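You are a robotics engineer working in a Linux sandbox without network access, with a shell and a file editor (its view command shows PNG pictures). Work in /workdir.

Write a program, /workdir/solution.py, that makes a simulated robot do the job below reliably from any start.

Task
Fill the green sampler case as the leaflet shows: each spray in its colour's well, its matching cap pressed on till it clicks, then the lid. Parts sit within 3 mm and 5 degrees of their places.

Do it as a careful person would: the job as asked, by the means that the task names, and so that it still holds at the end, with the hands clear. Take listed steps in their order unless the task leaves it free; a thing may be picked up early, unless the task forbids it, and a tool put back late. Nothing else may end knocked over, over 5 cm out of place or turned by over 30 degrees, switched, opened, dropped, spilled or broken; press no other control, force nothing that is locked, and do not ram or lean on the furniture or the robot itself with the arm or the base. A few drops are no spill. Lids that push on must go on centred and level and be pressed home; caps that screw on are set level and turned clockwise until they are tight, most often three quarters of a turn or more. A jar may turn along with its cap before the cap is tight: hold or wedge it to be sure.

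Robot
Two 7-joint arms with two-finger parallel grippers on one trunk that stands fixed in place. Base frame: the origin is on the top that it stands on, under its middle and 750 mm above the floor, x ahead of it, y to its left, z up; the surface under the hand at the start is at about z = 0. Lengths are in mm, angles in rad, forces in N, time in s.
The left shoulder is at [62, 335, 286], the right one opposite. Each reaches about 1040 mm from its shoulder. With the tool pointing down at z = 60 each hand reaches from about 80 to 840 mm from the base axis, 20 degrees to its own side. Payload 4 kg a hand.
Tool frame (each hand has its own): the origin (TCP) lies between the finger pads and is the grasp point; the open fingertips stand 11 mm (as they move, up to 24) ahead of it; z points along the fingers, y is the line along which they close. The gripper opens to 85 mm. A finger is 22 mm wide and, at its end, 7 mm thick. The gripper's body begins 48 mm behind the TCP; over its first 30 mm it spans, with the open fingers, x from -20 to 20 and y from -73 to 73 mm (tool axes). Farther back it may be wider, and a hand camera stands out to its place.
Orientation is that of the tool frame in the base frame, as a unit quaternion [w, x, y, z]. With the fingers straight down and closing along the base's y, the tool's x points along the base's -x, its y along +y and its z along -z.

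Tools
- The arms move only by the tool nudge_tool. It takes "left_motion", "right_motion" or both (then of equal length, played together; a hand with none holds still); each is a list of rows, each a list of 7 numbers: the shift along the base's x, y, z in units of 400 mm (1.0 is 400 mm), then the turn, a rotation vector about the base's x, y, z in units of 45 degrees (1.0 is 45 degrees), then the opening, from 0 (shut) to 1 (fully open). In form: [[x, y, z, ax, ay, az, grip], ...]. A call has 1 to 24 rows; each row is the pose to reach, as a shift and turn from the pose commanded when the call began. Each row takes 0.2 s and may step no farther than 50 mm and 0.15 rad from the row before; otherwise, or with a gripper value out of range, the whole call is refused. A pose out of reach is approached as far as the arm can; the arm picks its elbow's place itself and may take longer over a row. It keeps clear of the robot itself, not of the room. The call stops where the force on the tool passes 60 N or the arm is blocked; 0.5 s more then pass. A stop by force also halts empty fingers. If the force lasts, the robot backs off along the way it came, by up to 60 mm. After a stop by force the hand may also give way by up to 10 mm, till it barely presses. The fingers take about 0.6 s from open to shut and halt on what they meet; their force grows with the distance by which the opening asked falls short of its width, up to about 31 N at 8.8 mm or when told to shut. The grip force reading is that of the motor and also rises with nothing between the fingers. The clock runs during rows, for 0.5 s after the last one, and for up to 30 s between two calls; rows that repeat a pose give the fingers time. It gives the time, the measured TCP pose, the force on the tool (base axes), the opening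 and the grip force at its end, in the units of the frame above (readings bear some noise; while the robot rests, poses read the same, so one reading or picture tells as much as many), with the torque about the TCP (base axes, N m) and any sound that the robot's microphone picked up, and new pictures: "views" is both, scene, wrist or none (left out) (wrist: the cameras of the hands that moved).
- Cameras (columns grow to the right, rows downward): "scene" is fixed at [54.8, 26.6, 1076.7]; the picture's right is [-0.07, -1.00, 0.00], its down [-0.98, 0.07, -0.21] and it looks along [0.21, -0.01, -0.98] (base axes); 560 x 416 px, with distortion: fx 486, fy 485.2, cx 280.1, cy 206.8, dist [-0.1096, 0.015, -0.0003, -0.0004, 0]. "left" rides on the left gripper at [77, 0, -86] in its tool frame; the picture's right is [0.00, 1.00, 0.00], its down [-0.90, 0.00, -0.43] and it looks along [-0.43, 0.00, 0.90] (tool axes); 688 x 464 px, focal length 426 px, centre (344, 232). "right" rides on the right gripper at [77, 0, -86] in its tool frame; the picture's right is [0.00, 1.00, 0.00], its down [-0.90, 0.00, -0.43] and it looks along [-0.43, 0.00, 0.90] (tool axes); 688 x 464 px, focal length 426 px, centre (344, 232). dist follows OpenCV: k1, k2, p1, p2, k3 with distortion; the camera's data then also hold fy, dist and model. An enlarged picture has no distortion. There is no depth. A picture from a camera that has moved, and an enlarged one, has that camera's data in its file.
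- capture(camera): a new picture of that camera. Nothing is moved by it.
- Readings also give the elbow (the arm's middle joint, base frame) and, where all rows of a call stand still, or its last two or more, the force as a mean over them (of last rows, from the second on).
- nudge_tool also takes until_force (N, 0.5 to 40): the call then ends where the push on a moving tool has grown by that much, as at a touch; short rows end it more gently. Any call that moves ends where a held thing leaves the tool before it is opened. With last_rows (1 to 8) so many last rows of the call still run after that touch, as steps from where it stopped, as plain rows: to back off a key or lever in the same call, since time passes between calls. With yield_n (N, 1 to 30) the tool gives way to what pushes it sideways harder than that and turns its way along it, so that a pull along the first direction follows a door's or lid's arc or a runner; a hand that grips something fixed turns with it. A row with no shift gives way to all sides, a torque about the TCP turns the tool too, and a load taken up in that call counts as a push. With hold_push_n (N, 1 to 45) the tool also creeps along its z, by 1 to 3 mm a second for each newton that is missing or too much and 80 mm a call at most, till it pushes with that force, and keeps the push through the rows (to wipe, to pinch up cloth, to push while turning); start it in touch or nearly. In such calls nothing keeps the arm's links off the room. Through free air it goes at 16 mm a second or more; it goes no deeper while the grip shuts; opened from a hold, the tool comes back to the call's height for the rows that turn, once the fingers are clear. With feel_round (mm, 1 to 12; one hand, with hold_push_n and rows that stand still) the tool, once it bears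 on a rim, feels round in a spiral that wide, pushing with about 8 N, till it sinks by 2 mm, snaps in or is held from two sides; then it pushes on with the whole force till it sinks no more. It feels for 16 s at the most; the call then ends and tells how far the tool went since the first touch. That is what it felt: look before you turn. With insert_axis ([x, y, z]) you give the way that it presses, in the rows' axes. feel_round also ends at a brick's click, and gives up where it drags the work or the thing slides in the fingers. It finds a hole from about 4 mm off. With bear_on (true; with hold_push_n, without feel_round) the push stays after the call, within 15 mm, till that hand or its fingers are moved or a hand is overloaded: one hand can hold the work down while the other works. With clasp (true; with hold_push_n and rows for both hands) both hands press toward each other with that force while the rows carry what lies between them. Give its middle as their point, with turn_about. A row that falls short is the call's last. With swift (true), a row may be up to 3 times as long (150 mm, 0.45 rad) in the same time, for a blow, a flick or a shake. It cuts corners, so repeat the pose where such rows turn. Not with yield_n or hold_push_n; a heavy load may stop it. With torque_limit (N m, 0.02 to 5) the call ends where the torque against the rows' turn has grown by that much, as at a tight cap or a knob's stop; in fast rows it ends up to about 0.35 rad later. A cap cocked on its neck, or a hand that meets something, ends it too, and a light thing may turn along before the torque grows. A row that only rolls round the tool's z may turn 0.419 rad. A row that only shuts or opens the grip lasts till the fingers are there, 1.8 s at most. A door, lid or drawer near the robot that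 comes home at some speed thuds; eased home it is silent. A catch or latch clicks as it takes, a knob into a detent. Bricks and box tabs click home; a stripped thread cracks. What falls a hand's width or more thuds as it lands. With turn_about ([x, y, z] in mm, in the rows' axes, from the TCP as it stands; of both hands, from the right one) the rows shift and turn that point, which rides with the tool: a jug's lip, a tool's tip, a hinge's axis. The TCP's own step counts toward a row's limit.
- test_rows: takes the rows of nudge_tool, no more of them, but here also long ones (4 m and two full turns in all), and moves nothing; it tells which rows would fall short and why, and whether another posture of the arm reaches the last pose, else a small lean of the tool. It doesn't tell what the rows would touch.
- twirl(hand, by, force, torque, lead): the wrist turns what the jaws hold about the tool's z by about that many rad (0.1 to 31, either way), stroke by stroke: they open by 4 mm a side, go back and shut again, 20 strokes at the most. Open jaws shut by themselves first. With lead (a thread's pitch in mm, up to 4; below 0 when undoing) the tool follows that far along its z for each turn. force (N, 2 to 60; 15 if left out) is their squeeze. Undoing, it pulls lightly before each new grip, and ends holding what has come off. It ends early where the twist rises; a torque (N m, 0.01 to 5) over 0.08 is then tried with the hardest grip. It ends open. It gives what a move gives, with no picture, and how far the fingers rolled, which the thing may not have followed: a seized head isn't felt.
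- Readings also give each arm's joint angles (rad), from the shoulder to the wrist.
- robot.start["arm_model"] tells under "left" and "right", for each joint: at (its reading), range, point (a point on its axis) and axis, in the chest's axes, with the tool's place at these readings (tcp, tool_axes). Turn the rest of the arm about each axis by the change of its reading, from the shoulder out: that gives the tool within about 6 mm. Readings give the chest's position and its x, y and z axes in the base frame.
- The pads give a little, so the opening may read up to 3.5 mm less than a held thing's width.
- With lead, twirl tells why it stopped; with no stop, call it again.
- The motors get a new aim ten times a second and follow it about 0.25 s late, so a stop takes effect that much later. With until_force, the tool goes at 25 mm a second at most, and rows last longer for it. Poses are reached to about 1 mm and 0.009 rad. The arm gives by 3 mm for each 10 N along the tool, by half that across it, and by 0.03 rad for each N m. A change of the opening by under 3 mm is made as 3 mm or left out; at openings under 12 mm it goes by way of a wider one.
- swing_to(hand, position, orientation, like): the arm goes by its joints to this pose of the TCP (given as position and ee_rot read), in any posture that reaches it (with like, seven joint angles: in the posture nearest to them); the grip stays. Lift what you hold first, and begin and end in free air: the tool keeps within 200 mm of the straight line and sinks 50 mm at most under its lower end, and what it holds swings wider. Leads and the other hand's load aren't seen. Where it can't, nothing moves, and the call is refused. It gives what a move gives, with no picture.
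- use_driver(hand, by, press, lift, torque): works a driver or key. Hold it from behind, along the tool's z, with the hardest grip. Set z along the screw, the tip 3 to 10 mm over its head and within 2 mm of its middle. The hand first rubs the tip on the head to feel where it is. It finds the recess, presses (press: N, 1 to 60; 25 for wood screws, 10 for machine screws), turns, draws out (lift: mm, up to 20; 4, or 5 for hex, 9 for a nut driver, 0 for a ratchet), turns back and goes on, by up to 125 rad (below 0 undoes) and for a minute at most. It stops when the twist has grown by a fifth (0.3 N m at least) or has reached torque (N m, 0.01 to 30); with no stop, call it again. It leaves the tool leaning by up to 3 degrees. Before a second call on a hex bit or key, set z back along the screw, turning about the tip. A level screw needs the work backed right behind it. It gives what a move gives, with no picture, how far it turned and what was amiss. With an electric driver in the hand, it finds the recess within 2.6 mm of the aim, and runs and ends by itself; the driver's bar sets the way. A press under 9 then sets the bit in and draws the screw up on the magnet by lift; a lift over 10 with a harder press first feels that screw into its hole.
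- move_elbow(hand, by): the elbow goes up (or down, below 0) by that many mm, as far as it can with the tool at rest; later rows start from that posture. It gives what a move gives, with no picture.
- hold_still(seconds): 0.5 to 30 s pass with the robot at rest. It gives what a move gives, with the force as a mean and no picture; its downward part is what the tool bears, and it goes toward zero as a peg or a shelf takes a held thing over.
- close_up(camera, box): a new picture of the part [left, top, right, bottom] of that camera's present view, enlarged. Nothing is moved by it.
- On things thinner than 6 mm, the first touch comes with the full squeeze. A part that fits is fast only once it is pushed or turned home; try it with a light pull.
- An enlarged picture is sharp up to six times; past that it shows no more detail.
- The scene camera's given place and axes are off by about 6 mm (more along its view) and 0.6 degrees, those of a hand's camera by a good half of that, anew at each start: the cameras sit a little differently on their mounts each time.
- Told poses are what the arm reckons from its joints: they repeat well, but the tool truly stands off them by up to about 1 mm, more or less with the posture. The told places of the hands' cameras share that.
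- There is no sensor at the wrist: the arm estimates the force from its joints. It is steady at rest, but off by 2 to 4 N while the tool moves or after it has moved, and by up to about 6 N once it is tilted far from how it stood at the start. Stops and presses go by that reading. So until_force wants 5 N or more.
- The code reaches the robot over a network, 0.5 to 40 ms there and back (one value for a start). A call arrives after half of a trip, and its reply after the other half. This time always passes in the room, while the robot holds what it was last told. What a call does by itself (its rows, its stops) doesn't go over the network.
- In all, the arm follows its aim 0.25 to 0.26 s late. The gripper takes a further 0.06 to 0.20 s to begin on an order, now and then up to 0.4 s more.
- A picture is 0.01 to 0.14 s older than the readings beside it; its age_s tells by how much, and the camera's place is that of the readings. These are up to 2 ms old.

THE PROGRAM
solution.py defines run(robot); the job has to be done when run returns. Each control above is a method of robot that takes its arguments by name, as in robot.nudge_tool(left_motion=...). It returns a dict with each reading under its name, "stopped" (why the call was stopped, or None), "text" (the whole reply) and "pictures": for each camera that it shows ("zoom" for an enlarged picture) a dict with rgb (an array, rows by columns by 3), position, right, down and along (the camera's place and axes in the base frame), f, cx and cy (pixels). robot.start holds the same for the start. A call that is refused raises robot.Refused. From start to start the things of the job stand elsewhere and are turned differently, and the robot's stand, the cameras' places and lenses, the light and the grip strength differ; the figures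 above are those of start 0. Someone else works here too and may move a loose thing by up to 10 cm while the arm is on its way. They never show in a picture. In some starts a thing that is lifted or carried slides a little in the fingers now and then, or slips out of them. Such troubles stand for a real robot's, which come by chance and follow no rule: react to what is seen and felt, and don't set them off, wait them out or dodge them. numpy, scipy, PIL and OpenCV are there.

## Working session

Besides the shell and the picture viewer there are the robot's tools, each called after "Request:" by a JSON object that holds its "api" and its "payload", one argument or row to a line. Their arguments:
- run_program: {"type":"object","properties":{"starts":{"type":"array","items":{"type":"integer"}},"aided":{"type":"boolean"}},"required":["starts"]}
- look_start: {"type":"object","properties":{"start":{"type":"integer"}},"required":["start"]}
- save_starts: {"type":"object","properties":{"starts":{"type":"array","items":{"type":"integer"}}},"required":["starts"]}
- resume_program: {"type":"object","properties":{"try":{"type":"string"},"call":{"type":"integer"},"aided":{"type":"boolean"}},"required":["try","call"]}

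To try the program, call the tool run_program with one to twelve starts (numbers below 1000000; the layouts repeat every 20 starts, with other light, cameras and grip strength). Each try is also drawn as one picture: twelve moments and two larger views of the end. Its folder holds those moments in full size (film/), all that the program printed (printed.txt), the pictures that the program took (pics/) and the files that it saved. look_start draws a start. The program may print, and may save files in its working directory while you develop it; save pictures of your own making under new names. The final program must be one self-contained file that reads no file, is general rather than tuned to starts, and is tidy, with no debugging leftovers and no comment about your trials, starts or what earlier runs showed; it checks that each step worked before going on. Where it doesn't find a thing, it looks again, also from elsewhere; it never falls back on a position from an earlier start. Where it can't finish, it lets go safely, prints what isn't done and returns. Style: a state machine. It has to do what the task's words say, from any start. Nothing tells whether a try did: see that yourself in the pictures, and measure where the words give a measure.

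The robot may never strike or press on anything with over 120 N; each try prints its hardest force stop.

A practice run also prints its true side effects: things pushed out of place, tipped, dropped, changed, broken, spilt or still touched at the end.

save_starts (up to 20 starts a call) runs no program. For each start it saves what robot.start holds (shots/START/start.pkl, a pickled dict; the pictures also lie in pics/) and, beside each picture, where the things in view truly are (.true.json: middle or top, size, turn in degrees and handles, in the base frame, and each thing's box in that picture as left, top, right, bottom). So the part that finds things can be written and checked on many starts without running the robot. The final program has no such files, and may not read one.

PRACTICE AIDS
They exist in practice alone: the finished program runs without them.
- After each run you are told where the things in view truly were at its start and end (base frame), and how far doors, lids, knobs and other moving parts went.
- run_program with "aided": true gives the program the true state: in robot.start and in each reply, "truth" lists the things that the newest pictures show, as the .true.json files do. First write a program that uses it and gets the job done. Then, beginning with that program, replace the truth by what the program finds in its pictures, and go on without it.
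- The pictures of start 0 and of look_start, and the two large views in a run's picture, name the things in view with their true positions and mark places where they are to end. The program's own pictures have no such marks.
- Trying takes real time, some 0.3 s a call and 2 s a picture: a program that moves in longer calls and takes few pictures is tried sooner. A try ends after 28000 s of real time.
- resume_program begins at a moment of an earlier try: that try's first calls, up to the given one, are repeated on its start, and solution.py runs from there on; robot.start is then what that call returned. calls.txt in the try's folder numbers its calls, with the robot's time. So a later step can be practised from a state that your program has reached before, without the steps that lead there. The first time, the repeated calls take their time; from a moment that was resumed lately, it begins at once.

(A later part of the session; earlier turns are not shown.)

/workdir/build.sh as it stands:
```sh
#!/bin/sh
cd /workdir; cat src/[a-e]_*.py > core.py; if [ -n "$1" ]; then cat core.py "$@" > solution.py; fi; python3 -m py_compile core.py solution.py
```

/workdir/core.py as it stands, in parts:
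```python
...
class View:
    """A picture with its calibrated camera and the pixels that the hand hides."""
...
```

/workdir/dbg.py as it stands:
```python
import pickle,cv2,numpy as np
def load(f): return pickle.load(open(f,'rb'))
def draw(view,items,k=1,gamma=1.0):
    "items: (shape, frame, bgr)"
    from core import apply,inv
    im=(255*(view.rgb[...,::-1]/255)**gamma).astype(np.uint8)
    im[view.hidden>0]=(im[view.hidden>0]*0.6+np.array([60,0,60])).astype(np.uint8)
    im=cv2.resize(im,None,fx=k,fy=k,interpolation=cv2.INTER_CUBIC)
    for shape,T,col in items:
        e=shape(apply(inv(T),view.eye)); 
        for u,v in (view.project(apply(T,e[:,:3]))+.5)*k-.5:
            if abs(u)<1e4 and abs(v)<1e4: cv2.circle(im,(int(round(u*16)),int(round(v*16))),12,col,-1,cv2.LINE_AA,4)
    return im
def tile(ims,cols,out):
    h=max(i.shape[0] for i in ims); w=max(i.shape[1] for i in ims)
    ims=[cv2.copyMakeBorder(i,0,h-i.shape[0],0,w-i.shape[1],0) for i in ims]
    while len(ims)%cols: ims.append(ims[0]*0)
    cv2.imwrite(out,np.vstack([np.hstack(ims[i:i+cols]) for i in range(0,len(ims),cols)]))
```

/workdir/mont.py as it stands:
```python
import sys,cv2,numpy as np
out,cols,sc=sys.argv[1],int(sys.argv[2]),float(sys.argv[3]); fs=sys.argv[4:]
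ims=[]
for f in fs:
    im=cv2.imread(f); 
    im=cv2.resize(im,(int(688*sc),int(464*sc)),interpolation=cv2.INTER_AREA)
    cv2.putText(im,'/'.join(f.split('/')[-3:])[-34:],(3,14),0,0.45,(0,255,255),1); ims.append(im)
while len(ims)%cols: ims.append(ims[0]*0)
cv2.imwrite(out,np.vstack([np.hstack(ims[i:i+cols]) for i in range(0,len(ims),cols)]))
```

Request:
{"api": "run_program", "payload": {
  "starts": [0],
  "aided": true
}}

```text
start 0: the program crashed; ended at 19 s after 9 calls; force stops 0; side effects: none; picture: runs/007_start0/film.png
truly, at the start (base frame, mm): sampler case middle [284.0, 73.0, 25.0], turned -162.0 degrees; foam insert middle [469.0, 359.0, 32.0], turned -129.0 degrees; sampler lid middle [417.0, -188.0, 44.0], turned -90.0 degrees; yellow sample spray middle [275.0, 202.0, 44.0], turned -90.0 degrees; pink sample spray middle [274.0, 346.0, 44.0], turned -90.0 degrees; purple sample spray middle [275.0, 154.0, 44.0], turned -90.0 degrees; blue sample spray middle [274.0, 298.0, 44.0], turned -90.0 degrees; orange sample spray middle [275.0, 250.0, 44.0], turned -90.0 degrees; yellow spray cap middle [361.0, -80.0, 18.0], turned -169.0 degrees; pink spray cap middle [226.0, -283.0, 18.0], turned 167.0 degrees; purple spray cap middle [175.0, -137.0, 8.0], turned -166.0 degrees; blue spray cap middle [364.0, -289.0, 18.0], turned -174.0 degrees; orange spray cap middle [177.0, -55.0, 9.0], turned 172.0 degrees; sampler leaflet middle [622.0, 0.0, 133.0], turned -87.0 degrees; sampler kit board middle [333.0, 46.0, 11.0], turned -90.0 degrees
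truly, at the end (base frame, mm): sampler case middle [284.0, 73.0, 25.0], turned -162.0 degrees; foam insert middle [469.0, 359.0, 32.0], turned -129.0 degrees; sampler lid middle [417.0, -188.0, 44.0], turned -90.0 degrees; yellow sample spray middle [275.0, 202.0, 44.0], turned -90.0 degrees; pink sample spray middle [274.0, 346.0, 44.0], turned -90.0 degrees; purple sample spray middle [275.0, 154.0, 44.0], turned -90.0 degrees; blue sample spray middle [274.0, 298.0, 44.0], turned -90.0 degrees; orange sample spray middle [275.0, 250.0, 44.0], turned -90.0 degrees; yellow spray cap middle [361.0, -80.0, 18.0], turned -169.0 degrees; pink spray cap middle [226.0, -283.0, 18.0], turned 167.0 degrees; purple spray cap middle [175.0, -137.0, 8.0], turned -166.0 degrees; blue spray cap middle [364.0, -289.0, 18.0], turned -174.0 degrees; orange spray cap middle [177.0, -55.0, 9.0], turned 172.0 degrees; sampler kit board middle [333.0, 46.0, 11.0], turned -90.0 degrees; sampler leaflet middle [622.0, 0.0, 133.0], turned -87.0 degrees
Traceback (most recent call last):
  File "solution.py", line 695, in run
    look('left',[469,359,55],230,140,0,130,'ins')
    ~~~~^^^^^^^^^^^^^^^^^^^^^^^^^^^^^^^^^^^^^^^^^
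  File "solution.py", line 693, in look
    v=a.look(t,span); pickle.dump(v,open(name+'.pkl','wb')); cv2.imwrite(name+'.png',v.rgb[...,::-1]); print(name,round(link.readings['time']-t0,1),a.joints)
                      ~~~~~~~~~~~^^^^^^^^^^^^^^^^^^^^^^^^^^
_pickle.PicklingError: Can't pickle <class '<run_path>.View'>: import of module '<run_path>' failed
```

```bash
cd /workdir; sed -i "s/pickle.dump(v,open/pickle.dump(dict(vars(v),rgb=v.rgb.astype(np.uint8)),open/" x_meas.py; ./build.sh x_meas.py; cat >> dbg.py <<'EOF'
def view(f):
    from core import View
    d=load(f); v=View.__new__(View); v.__dict__.update(d); v.rgb=v.rgb.astype(np.float32); return v
EOF
```

```text
(no output)
```

Request:
{"api": "run_program", "payload": {
  "starts": [0],
  "aided": true
}}

```text
start 0: the program ran to its end; ended at 92 s after 47 calls; force stops 0; side effects: none; picture: runs/008_start0/film.png
truly, at the start (base frame, mm): sampler case middle [284.0, 73.0, 25.0], turned -162.0 degrees; foam insert middle [469.0, 359.0, 32.0], turned -129.0 degrees; sampler lid middle [417.0, -188.0, 44.0], turned -90.0 degrees; yellow sample spray middle [275.0, 202.0, 44.0], turned -90.0 degrees; pink sample spray middle [274.0, 346.0, 44.0], turned -90.0 degrees; purple sample spray middle [275.0, 154.0, 44.0], turned -90.0 degrees; blue sample spray middle [274.0, 298.0, 44.0], turned -90.0 degrees; orange sample spray middle [275.0, 250.0, 44.0], turned -90.0 degrees; yellow spray cap middle [361.0, -80.0, 18.0], turned -169.0 degrees; pink spray cap middle [226.0, -283.0, 18.0], turned 167.0 degrees; purple spray cap middle [175.0, -137.0, 8.0], turned -166.0 degrees; blue spray cap middle [364.0, -289.0, 18.0], turned -174.0 degrees; orange spray cap middle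 [177.0, -55.0, 9.0], turned 172.0 degrees; sampler leaflet middle [622.0, 0.0, 133.0], turned -87.0 degrees; sampler kit board middle [333.0, 46.0, 11.0], turned -90.0 degrees
truly, at the end (base frame, mm): sampler case middle [284.0, 73.0, 25.0], turned -162.0 degrees; foam insert middle [469.0, 359.0, 32.0], turned -129.0 degrees; sampler lid middle [417.0, -188.0, 44.0], turned -90.0 degrees; yellow sample spray middle [275.0, 202.0, 44.0], turned -90.0 degrees; pink sample spray middle [274.0, 346.0, 44.0], turned -90.0 degrees; purple sample spray middle [275.0, 154.0, 44.0], turned -90.0 degrees; blue sample spray middle [274.0, 298.0, 44.0], turned -90.0 degrees; orange sample spray middle [275.0, 250.0, 44.0], turned -90.0 degrees; yellow spray cap middle [359.0, -80.0, 18.0], turned -170.0 degrees; pink spray cap middle [224.0, -282.0, 18.0], turned 168.0 degrees; purple spray cap middle [175.0, -137.0, 8.0], turned -166.0 degrees; blue spray cap middle [362.0, -289.0, 17.0], turned -170.0 degrees; orange spray cap middle [177.0, -55.0, 9.0], turned 172.0 degrees; sampler leaflet middle [622.0, 0.0, 133.0], turned -87.0 degrees; sampler kit board middle [333.0, 46.0, 11.0], turned -90.0 degrees
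[ WARN:0@22.372] global loadsave.cpp:1063 imwrite_ Unsupported depth image for selected encoder is fallbacked to CV_8U.
ins 8.5 [-0.35  0.25  0.13  2.18 -0.75  0.68  1.77]
ins2 7.3 [-0.3   0.33  0.61  2.32 -1.01  0.87 -0.74]
ins3 2.2 [-0.41  0.58  0.55  1.86 -0.84  1.19 -0.68]
spr a pose is out of the left arm's reach
spr1 3.4 [-0.5   0.87  0.32  1.61 -0.41  1.59 -0.03]
spr2 5.3 [-0.86  0.94 -0.27  1.51 -0.15  1.59 -0.38]
case a pose is out of the left arm's reach
case2 12.7 [ 0.46  0.42 -0.77  2.16  0.77  0.82  1.06]
0 0.0 tip 23.9 24.414553782256583 [-0.7  0.   1.7] stopped in row 9 (left hand): the force on the tool changed by as much as was asked; the commanded pose now lies on the row's line, as far along as the tool got
17 16.8 tip 24.299999999999997 24.534352434274012 [ 0.  -0.5  0.7] stopped in row 10 (left hand): the force on the tool changed by as much as was asked; the commanded pose now lies on the row's line, as far along as the tool got
43 42.8 tip 21.9 22.358831726069976 [ 0.6 -0.2  1.7] stopped in row 9 (left hand): the force on the tool changed by as much as was asked; the commanded pose now lies on the row's line, as far along as the tool got
85 85.3 tip 10.899999999999999 11.461171601720528 [-0.4 -1.   2. ] stopped in row 9 (left hand): the force on the tool changed by as much as was asked; the commanded pose now lies on the row's line, as far along as the tool got
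lid 4.0 [-0.01  0.11 -0.7   2.31  0.75  0.51 -1.29]
lid2 3.0 [-0.22  0.56 -0.63  1.58  0.21  1.21 -0.96]
cap the right arm finds no free way
cap2 a pose is out of the right arm's reach
cap3 the right arm finds no free way
```

```bash
cd /workdir/runs/008_start0; python3 ../../mont.py ../../my/a.png 3 0.9 $(ls ins*.png spr*.png case*.png lid*.png cap*.png)
```

```text
ls: cannot access 'cap*.png': No such file or directory
```

View /workdir/my/a.png

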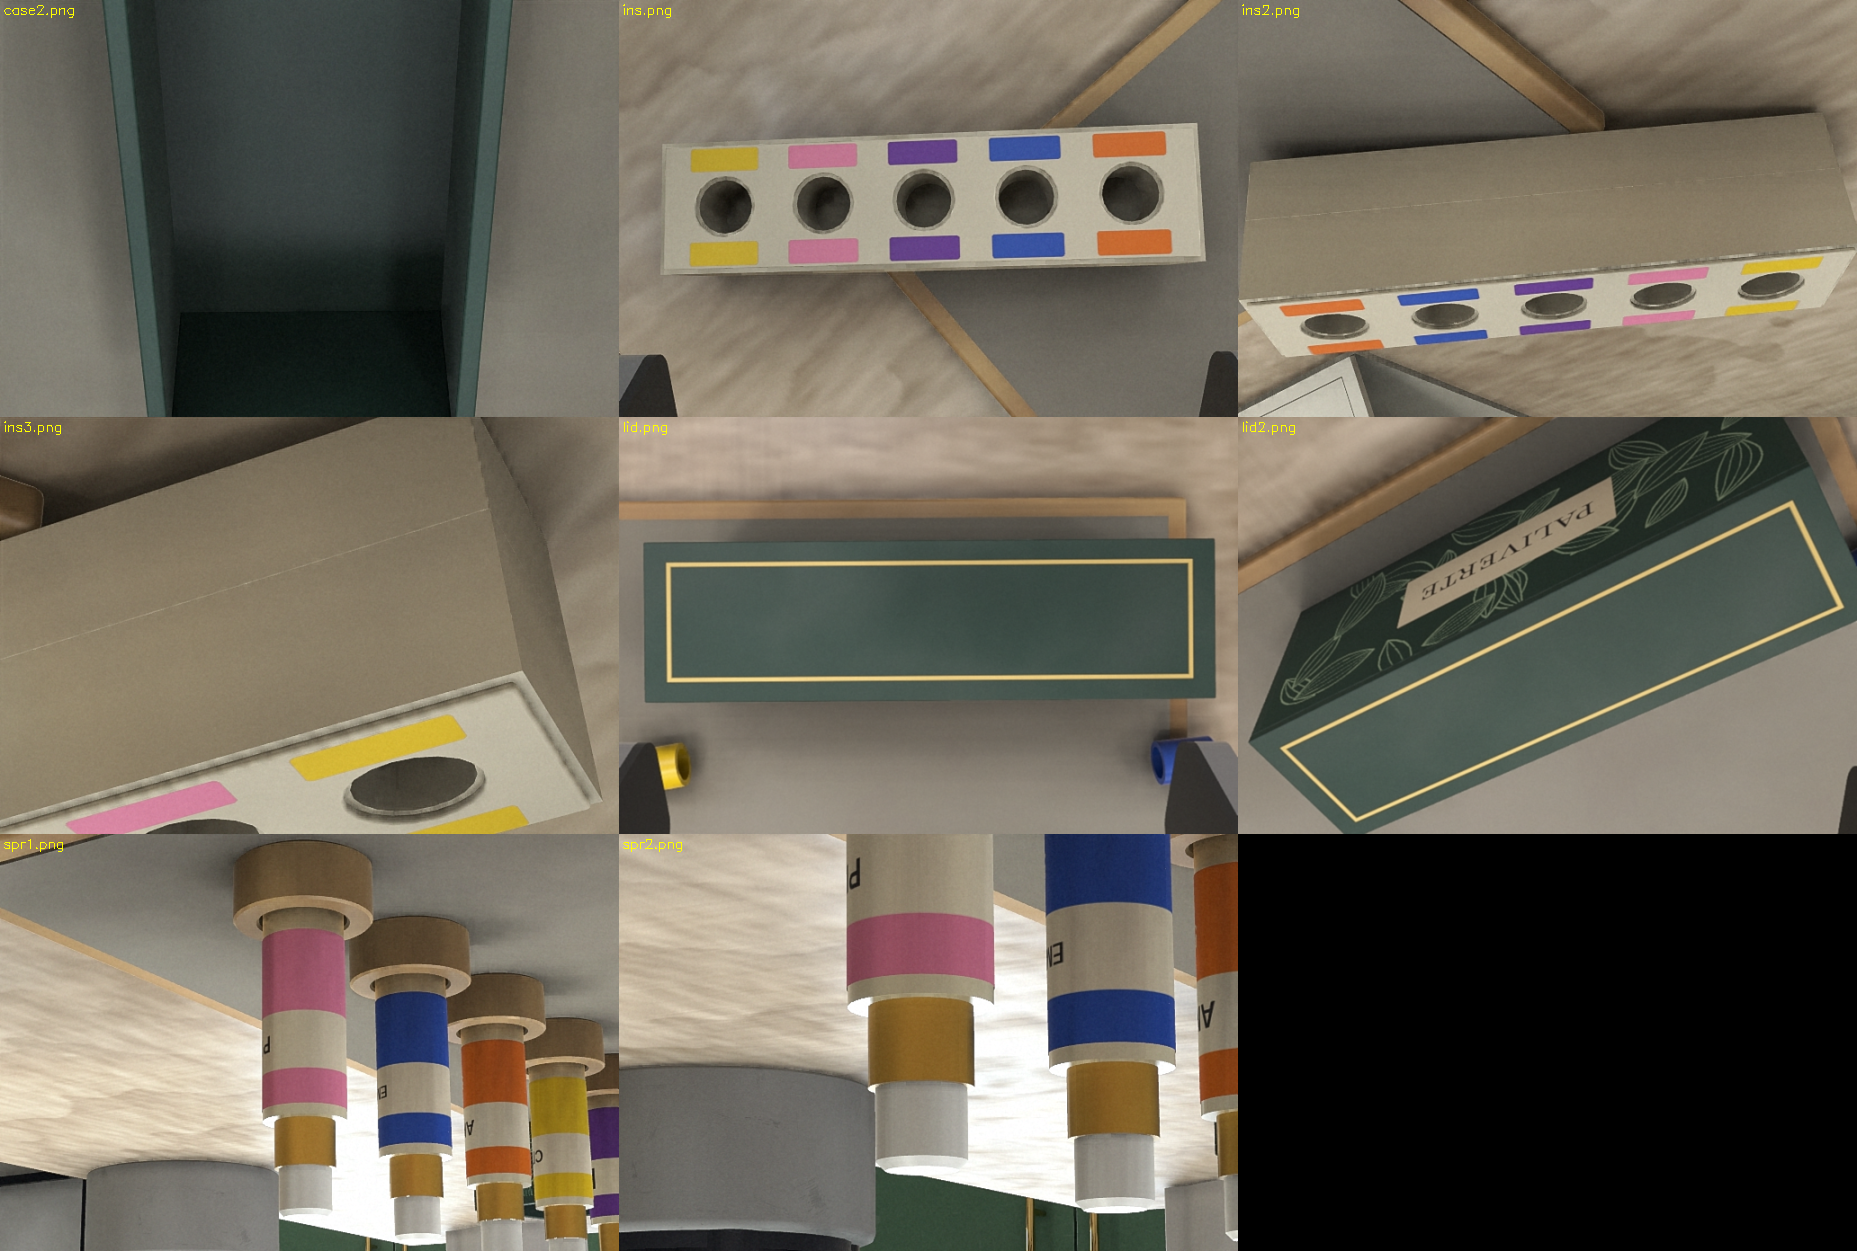

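```bash
cd /workdir && ls && ls src runs && cat build.sh && wc -l src/*.py && cat src/a_base.py src/b_parts.py
```

```text
__pycache__
build.sh
core.py
dbg.py
kin0.py
lib0.py
mont.py
my
pics
runs
shots
solution.py
src
start0
t_ba.py
t_fing.py
t_joint.py
t_kin.py
x_meas.py
runs:
002_start0
003_start0
004_start0
005_start0
005_start1
005_start5
005_start8
006_start0
007_start0
008_start0

src:
a_base.py
b_parts.py
c_fit.py
d_see.py
e_arm.py
#!/bin/sh
cd /workdir; cat src/[a-e]_*.py > core.py; if [ -n "$1" ]; then cat core.py "$@" > solution.py; fi; python3 -m py_compile core.py solution.py
   78 src/a_base.py
   99 src/b_parts.py
  172 src/c_fit.py
   33 src/d_see.py
  297 src/e_arm.py
  679 total
"""Fills the sampler case: insert, five sprays, five caps, lid.

Lengths are in mm. A pose is a 4 x 4 matrix. The hand cameras are calibrated on
their own fingers; every part is measured by fitting its edges to the pictures.
"""
import copy
import itertools

import cv2
import numpy as np
from scipy.spatial.transform import Rotation

# --------------------------------------------------------------------------- geometry

X, Y, Z = np.eye(3)
inv = np.linalg.inv
norm = np.linalg.norm


def unit(v):
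    return v / np.maximum(norm(v, axis=-1, keepdims=True), 1e-9)


def pose(rotation=np.eye(3), position=(0, 0, 0)):
    result = np.eye(4)
    result[:3, :3], result[:3, 3] = rotation, position
    return result


def shift(x=0.0, y=0.0, z=0.0):
    return pose(position=(x, y, z))


def turn(axis, degrees):
    return pose(Rotation.from_rotvec(np.radians(degrees) * np.asarray(axis, float)).as_matrix())


def twist(six):
    return pose(Rotation.from_rotvec(six[3:]).as_matrix(), six[:3])


def apply(frame, points):
    return np.asarray(points, float) @ frame[:3, :3].T + frame[:3, 3]


def rotvec(rotation):
    return Rotation.from_matrix(rotation).as_rotvec()


def moved(frame, by):
    return shift(*by) @ frame


def heading(frame):
    """The direction of a frame's x axis about the vertical, in degrees."""
    return np.degrees(np.arctan2(frame[1, 0], frame[0, 0]))


def level(position, yaw):
    return shift(*position) @ turn(Z, yaw)


def along(position, axis, hint=Z):
    """A frame with its z along the axis and its x as near to the hint as can be."""
    z = unit(np.asarray(axis, float))
    if abs(z @ hint) > 0.99:
        hint = X if abs(z[0]) < 0.7 else Y
    y = unit(np.cross(z, hint))
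    return pose(np.c_[np.cross(y, z), y, z], position)


def angle(a, b):
    return np.degrees(np.arccos(np.clip(unit(a) @ unit(b), -1, 1)))


def grid(*ranges):
    return np.array(list(itertools.product(*ranges)), float)


# --------------------------------------------------------------------------- the hand and the parts

NOMINAL_MOUNT = shift(77.0, 0.0, -85.6) @ turn(Y, -25.48) @ turn(Z, 90)
DOWN = turn(Y, 180)
OPEN = 85.0

COLOURS = ("yellow", "pink", "purple", "blue", "orange")
BOARD = np.array([680.0, 265.0, 9.0])
CASE = np.array([178.0, 50.0, 32.0])
INSERT = np.array([171.0, 43.0, 46.0])
LID = np.array([178.0, 50.0, 70.0])


def fingertip(gap):
    """How far the fingertips stand ahead of the TCP."""
    return 11.4 + 54.0 * (np.sqrt(1 - ((gap / 2 - 5.1) / 57.15) ** 2) - 0.755)


def hand_hulls(gap):
    """Corner points of the convex pieces of both fingers, in the tool frame."""
    tip, y = fingertip(gap), gap / 2
    pad = [(x, y + t, z) for t in (0, 7) for x, z in
           ((11, tip - 38), (11, tip - 3), (10, tip - 1), (8, tip), (-8, tip), (-10, tip - 1), (-11, tip - 3), (-11, tip - 38))]
    back = [(x, y + t, tip + z) for x in (-7.5, 7.5) for t, z in ((7, -5), (11, -5), (14, -12), (15, -42), (0, -42))]
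    links = [(x, b, c) for x in (-16, 16) for b, c in
             ((y + 1, tip - 42), (y + 27, tip - 42), (66 + gap / 11, -70), (66 + gap / 11, -92), (6, -92))]
    return [np.array(piece, float) * (1, s, 1) for piece in (pad, back, links) for s in (1, -1)]


def hand_balls(gap):
    """The hand as balls (x, y, z, radius) in the tool frame; fine ones at the fingertips."""
    tip, y = fingertip(gap), gap / 2
    rim = [(x, tip - 1) for x in (-7.5, -4, 0, 4, 7.5)] + [(x, tip - z) for x, z in ((-9.3, 1.7), (9.3, 1.7))]
    rim += [(x, tip - z) for x in (-10, 10) for z in (3.5, 7, 11, 15, 20, 25, 31, 37)]
    balls = [(x, y + t, z, 1.0) for x, z in rim for t in (1, 3.5, 6)]
    balls += [(x, y + 4, tip - z, 4.0) for x in (-4, 4) for z in (6, 14, 22, 30)]
    balls += [(x, y + 10, tip - z, 4.0) for x in (-4, 4) for z in (10, 16, 22, 28, 34)]
    for s in np.linspace(0, 1, 5):
        balls += [(x, (y + 18) * (1 - s) + (57 + gap / 11) * s, (tip - 49) * (1 - s) - 78 * s, 9.0) for x in (-7, 7)]
        balls += [(x, (y + 8) * (1 - s) + 14 * s, (tip - 46) * (1 - s) - 78 * s, 8.0) for x in (-12, 12)]
    balls += [(0, 14, -68, 20), (0, 28, -90, 22), (-42, 8, -101, 16), (-42, 8, -116, 16), (86, 6, -104, 19),
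              (55, 0, -120, 10), (66, 28, -158, 21), (66, 0, -158, 21)]
    balls = np.array(balls, float)
    wrist = [(0, 0, -z, 41) for z in (122, 150, 180, 210, 240)] + [(0, 0, -z, 52) for z in (275, 310)]
    return np.vstack([balls, balls * (1, -1, 1, 1), wrist])


class Solid:
    """A box or a cylinder about the middle of a frame, for keeping clear of."""

    def __init__(self, frame, size, round_=False):
        self.frame, self.half, self.round = frame, np.asarray(size, float) / 2, round_

    def distance(self, points):
        local = np.abs((points - self.frame[:3, 3]) @ self.frame[:3, :3])
        if self.round:
            over = np.stack([np.hypot(local[..., 0], local[..., 1]), local[..., 2]], -1) - self.half[1:]
        else:
            over = local - self.half
        return norm(np.maximum(over, 0), axis=-1) + np.minimum(over.max(-1), 0)

    def corners(self):
        if self.round:
            ring = np.linspace(0, 2 * np.pi, 24, endpoint=False)
            local = np.array([(np.cos(a), np.sin(a), z) for a in ring for z in (-1, 1)])
        else:
            local = grid((-1, 1), (-1, 1), (-1, 1))
        return apply(self.frame, local * self.half)

    def balls(self):
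        radius = min(self.half.min(), 8.0)
        spans = [np.linspace(radius - h, h - radius, 1 + int(np.ceil(2 * (h - radius) / 12))) for h in self.half]
        points = apply(self.frame, grid(*spans))
        return np.c_[points, np.full(len(points), radius)]


def clearance(balls, frames, solids):
    """For each frame, the least distance of the balls, given in that frame, from the solids."""
    frames = np.reshape(frames, (-1, 4, 4))
    points = balls[:, :3] @ frames[:, :3, :3].transpose(0, 2, 1) + frames[:, None, :3, 3]
    least = np.full(len(frames), 60.0)
    middle = balls[:, :3].mean(0)
    spread = norm(balls[:, :3] - middle, axis=1).max() + balls[:, 3].max()
    centres = frames[:, :3, :3] @ middle + frames[:, :3, 3]
    for solid in solids:
        near = solid.distance(centres) - spread < least
        if near.any():
            least[near] = np.minimum(least[near], (solid.distance(points[near]) - balls[:, 3]).min(1))
    return least


TABLE = Solid(shift(0, 0, -100), (4000, 4000, 200))
FIXTURES = [Solid(shift(830, 0, 500), (200, 4000, 2000)),       # the wall behind the table
            Solid(shift(0, 0, 550), (110, 110, 1100), True),    # the trunk
            Solid(shift(0, 0, 115), (200, 70, 60)),
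            Solid(shift(60, 330, 170), (98, 98, 340), True),    # the bases of the arms
            Solid(shift(60, -330, 170), (98, 98, 340), True)]
```

```bash
cd /workdir && cat src/c_fit.py src/d_see.py
```

```text
# --------------------------------------------------------------------------- pictures and edge fitting

BRIGHTER, COLOUR, LINE, TINT = range(4)  # what marks an edge; TINT is the shape's own colour


class View:
    """A picture with its calibrated camera and the pixels that the hand hides."""

    def __init__(self, picture, told_mount, mount):
        u, _, vt = np.linalg.svd(np.c_[picture["right"], picture["down"], picture["along"]])
        self.tool = pose(u @ vt, picture["position"]) @ inv(told_mount)
        self.mount = mount
        self.camera = self.tool @ mount
        self.rgb = np.asarray(picture["rgb"], np.float32)
        self.size = np.array(self.rgb.shape[1::-1])
        self.f = picture["f"]
        self.centre = np.array([picture["cx"], picture["cy"]]) - 0.5
        self.hidden = np.zeros(self.rgb.shape[:2], np.uint8)

    @property
    def eye(self):
        return self.camera[:3, 3]

    def from_tool(self):
        """The same picture, seen in the frame of the tool."""
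        view = copy.copy(self)
        view.camera = self.mount
        return view

    def local(self, points):
        return (np.asarray(points, float) - self.eye) @ self.camera[:3, :3]

    def project(self, points):
        local = self.local(points)
        return self.f * local[..., :2] / np.maximum(local[..., 2:], 5.0) + self.centre

    def ray(self, pixels):
        flat = (np.asarray(pixels, float) - self.centre) / self.f
        return unit(np.concatenate([flat, np.ones_like(flat[..., :1])], -1) @ self.camera[:3, :3].T)

    def at_height(self, pixels, z):
        ray = self.ray(pixels)
        return self.eye + ray * (z - self.eye[2]) / np.minimum(ray[..., 2:], -0.02)

    def pixel_size(self, point):
        return max(self.local(point)[2], 5.0) / self.f

    def shows(self, pixels, border=2):
        inside = np.all((pixels >= border) & (pixels <= self.size - 1 - border), -1)
        index = np.clip(np.round(pixels), 0, self.size - 1).astype(int)
        return inside & (self.hidden[index[..., 1], index[..., 0]] == 0)

    def read(self, image, pixels):
        index = np.clip(np.round(pixels), 0, self.size - 1).astype(int)
        return image[index[..., 1], index[..., 0]]

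    def outline(self, points):
        """The pixels that the hull of these points covers."""
        mask = np.zeros_like(self.hidden)
        pixels = np.clip(self.project(points), -2e4, 2e4).astype(np.float32)
        cv2.fillConvexPoly(mask, np.round(cv2.convexHull(pixels)).astype(np.int32), 1)
        return mask

    def without(self, *solids):
        """The same picture with the hulls of these point sets hidden as well."""
        view = copy.copy(self)
        for points in solids:
            view.hidden = view.hidden | self.outline(points)
        return view


def segment(start, end, side, kind, spacing=2.0):
    """Samples of a straight edge: point, tangent, a way to the edge's marked side, kind."""
    start, end = np.asarray(start, float), np.asarray(end, float)
    count = max(2, int(norm(end - start) / spacing))
    points = start + (np.arange(count)[:, None] + 0.5) / count * (end - start)
    return np.c_[points, np.tile(np.r_[unit(end - start), side, kind], (count, 1))]


def rectangle(middle, half_x, half_y, outward, kind, trim=1.5, spacing=2.0):
    middle = np.asarray(middle, float)
    sides = [(X, half_x, Y, half_y), (Y, half_y, X, half_x)]
    return np.vstack([segment(middle + s * a * u - (b - trim) * v, middle + s * a * u + (b - trim) * v,
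                              outward * s * u, kind, spacing) for u, a, v, b in sides for s in (1, -1)])


def profiles(view, pixels, normals, offsets):
    """The colours across each edge, averaged a little along it."""
    tangents = normals[:, ::-1] * (1, -1)
    line = pixels[:, None] + offsets[None, :, None] * normals[:, None]
    return np.mean([cv2.remap(view.rgb, (line + s * tangents[:, None]).astype(np.float32), None,
                              cv2.INTER_LINEAR, borderMode=cv2.BORDER_REPLICATE) for s in (-1.5, 0, 1.5)], 0)


def find_edges(view, pixels, normals, kinds, reach, colour):
    """For each sample, how far along its normal the edge lies, and how strong it is."""
    step, pad = 0.5, 8
    count = int(np.ceil(reach / step)) + 1
    offsets = step * np.arange(-count - pad, count + pad + 1)
    rgb = cv2.GaussianBlur(profiles(view, pixels, normals, offsets), (7, 1), 1.2)

    def slope(values):
        return values[:, pad + 2:-pad + 2] - values[:, pad - 2:-pad - 2]

    grey = rgb.mean(2)
    level_ = grey.mean(1, keepdims=True) + 25
    score = slope(grey) / level_
    score[kinds == COLOUR] = (norm(slope(rgb), axis=2) / 1.7 / level_)[kinds == COLOUR]
    line = grey[:, pad:-pad] - np.maximum(grey[:, :-2 * pad], grey[:, 2 * pad:])
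    score[kinds == LINE] = (line / level_)[kinds == LINE]
    if colour:
        score[kinds == TINT] = slope(tint(rgb, colour))[kinds == TINT]
    offsets = offsets[pad:-pad]
    left, middle, right = score[:, :-2], score[:, 1:-1], score[:, 2:]
    peaks = middle * ((middle >= left) & (middle > right))
    best = np.argmax(peaks * np.exp(-0.7 * (offsets[1:-1] / reach) ** 2), 1)
    rows = np.arange(len(best))
    a, b, c = left[rows, best], middle[rows, best], right[rows, best]
    fine = np.clip(0.5 * (a - c) / np.minimum(a - 2 * b + c, -1e-6), -0.5, 0.5)
    return offsets[1:-1][best] + step * fine, peaks[rows, best]


def match(shape, frame, view, reach, colour):
    """Offsets (mm) from the shape's edges to those in the picture, and how a twist changes them."""
    edges = shape(apply(inv(frame), view.eye))
    points = apply(frame, edges[:, :3])
    pixels = view.project(points)
    tangents = view.project(apply(frame, edges[:, :3] + 0.1 * edges[:, 3:6])) - pixels
    normals = unit(tangents[:, ::-1] * (1, -1))
    side = view.project(apply(frame, edges[:, :3] + 0.1 * edges[:, 6:9])) - pixels
    normals *= np.where((normals * side).sum(1) < 0, -1, 1)[:, None]
    local = view.local(points)
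    scale = np.maximum(local[:, 2], 5.0) / view.f
    seen = view.shows(pixels + 2 * normals) & view.shows(pixels - 2 * normals) & (local[:, 2] > 20)
    seen &= norm(tangents, axis=1) * scale > 0.02
    if not seen.any():
        return np.zeros((0, 9))
    edges, pixels, normals, local, scale = (a[seen] for a in (edges, pixels, normals, local, scale))
    offset, strength = find_edges(view, pixels, normals, edges[:, 9], max(reach / np.median(scale), 2.0), colour)
    push = np.c_[normals, -(normals * local[:, :2]).sum(1) / local[:, 2]] @ view.camera[:3, :3].T @ frame[:3, :3]
    weight = np.clip((strength - 0.02) / 0.06, 0, 1)
    return np.c_[push, np.cross(edges[:, :3], push), offset * scale, weight, scale]


def fit(shape, frame, views, slack, reaches, colour=None):
    """Moves a shape onto its edges in the views.

    slack says how far it may be off (mm along and degrees about its own axes), reaches how
    far the edges are sought in each round. Returns the pose, the share of the visible
    edge that was found, and the number of samples that were visible.
    """
    stiffness = np.diag(1 / np.r_[slack[:3], np.radians(slack[3:])] ** 2)
    start, share, count = frame, 0.0, 0
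    for reach in reaches:
        data = np.vstack([match(shape, frame, view, reach, colour) for view in views])
        if len(data) < 8:
            return frame, 0.0, len(data)
        jacobian, offset, weight, scale = data[:, :6], data[:, 6], data[:, 7], data[:, 8]
        away = inv(start) @ frame
        away = np.r_[away[:3, 3], rotvec(away[:3, :3])]
        noise = np.maximum(reach / 6, 0.4 * scale)
        step = np.zeros(6)
        for widen in (4, 2, 1.5, 1, 1):
            rest = (offset - jacobian @ step) / (widen * noise)
            weighted = jacobian.T * weight / (1 + rest ** 2) ** 2 / noise ** 2 * min(1.0, 40 / len(data))
            step = np.linalg.solve(weighted @ jacobian + stiffness, weighted @ offset - stiffness @ away)
        frame = frame @ twist(step)
        close = np.abs(offset - jacobian @ step) < np.maximum(0.3, 1.1 * scale)
        share, count = float(np.mean(close & (weight > 0.3))), len(data)
    return frame, share, count


# --------------------------------------------------------------------------- the parts in pictures


def finger_edges(_eye):
    """The edges of the two open pads, in the tool frame."""
    return np.vstack([edge for s in (1, -1) for edge in (
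        segment((-10.4, s * 42.6, -12), (-10.4, s * 42.6, 6), -X, BRIGHTER, 1),
        segment((-7, s * 42.6, 11.7), (7, s * 42.6, 11.7), Z, BRIGHTER, 1),
        segment((10.45, s * 43.2, 9.8), (10.45, s * 49, 9.8), Z, COLOUR, 0.7),
        segment((11.45, s * 44.15, -25), (11.45, s * 44.15, 6), s * Y, BRIGHTER, 1),
        segment((11.45, s * 49.24, -25), (11.45, s * 49.24, -2), -s * Y, BRIGHTER, 1),
        segment((11.45, s * 44.8, -25.65), (11.45, s * 49, -25.65), Z, COLOUR, 0.5))])


def calibrate(views):
    """Where a camera truly sits on its hand, from pictures with open fingers; None if unsure."""
    views = [view.from_tool() for view in views]
    for view in views:
        view.hidden = np.zeros_like(view.hidden)
    grey = cv2.GaussianBlur(np.mean([np.log(view.rgb.mean(2) + 20) for view in views], 0), (0, 0), 2.0)
    edges = finger_edges(None)
    edges = edges[edges[:, 9] == BRIGHTER][::3]
    view, best = views[0], np.zeros(3)
    for spread, step in ((np.array([9, 9, 24]), 1.5), (np.array([2, 2, 3]), 0.5)):
        shifts = best + grid(*(np.arange(-s, s + 0.1, step) for s in spread))
        tried = edges[:, :3] + (shifts @ view.mount[:3, :3].T)[:, None]
        bright, dark = (view.read(grey, view.project(tried + s * edges[:, 6:9])) for s in (1.2, -1.2))
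        best = shifts[np.argmax(np.clip(bright - dark, -0.3, 0.3).mean(1))]
    seen, share, _ = fit(finger_edges, shift(*(view.mount[:3, :3] @ best)), views, (9, 9, 9, 0.5, 0.5, 0.5),
                         (1.5, 1, 0.6, 0.6))
    return inv(seen) @ view.mount if share > 0.7 else None
```

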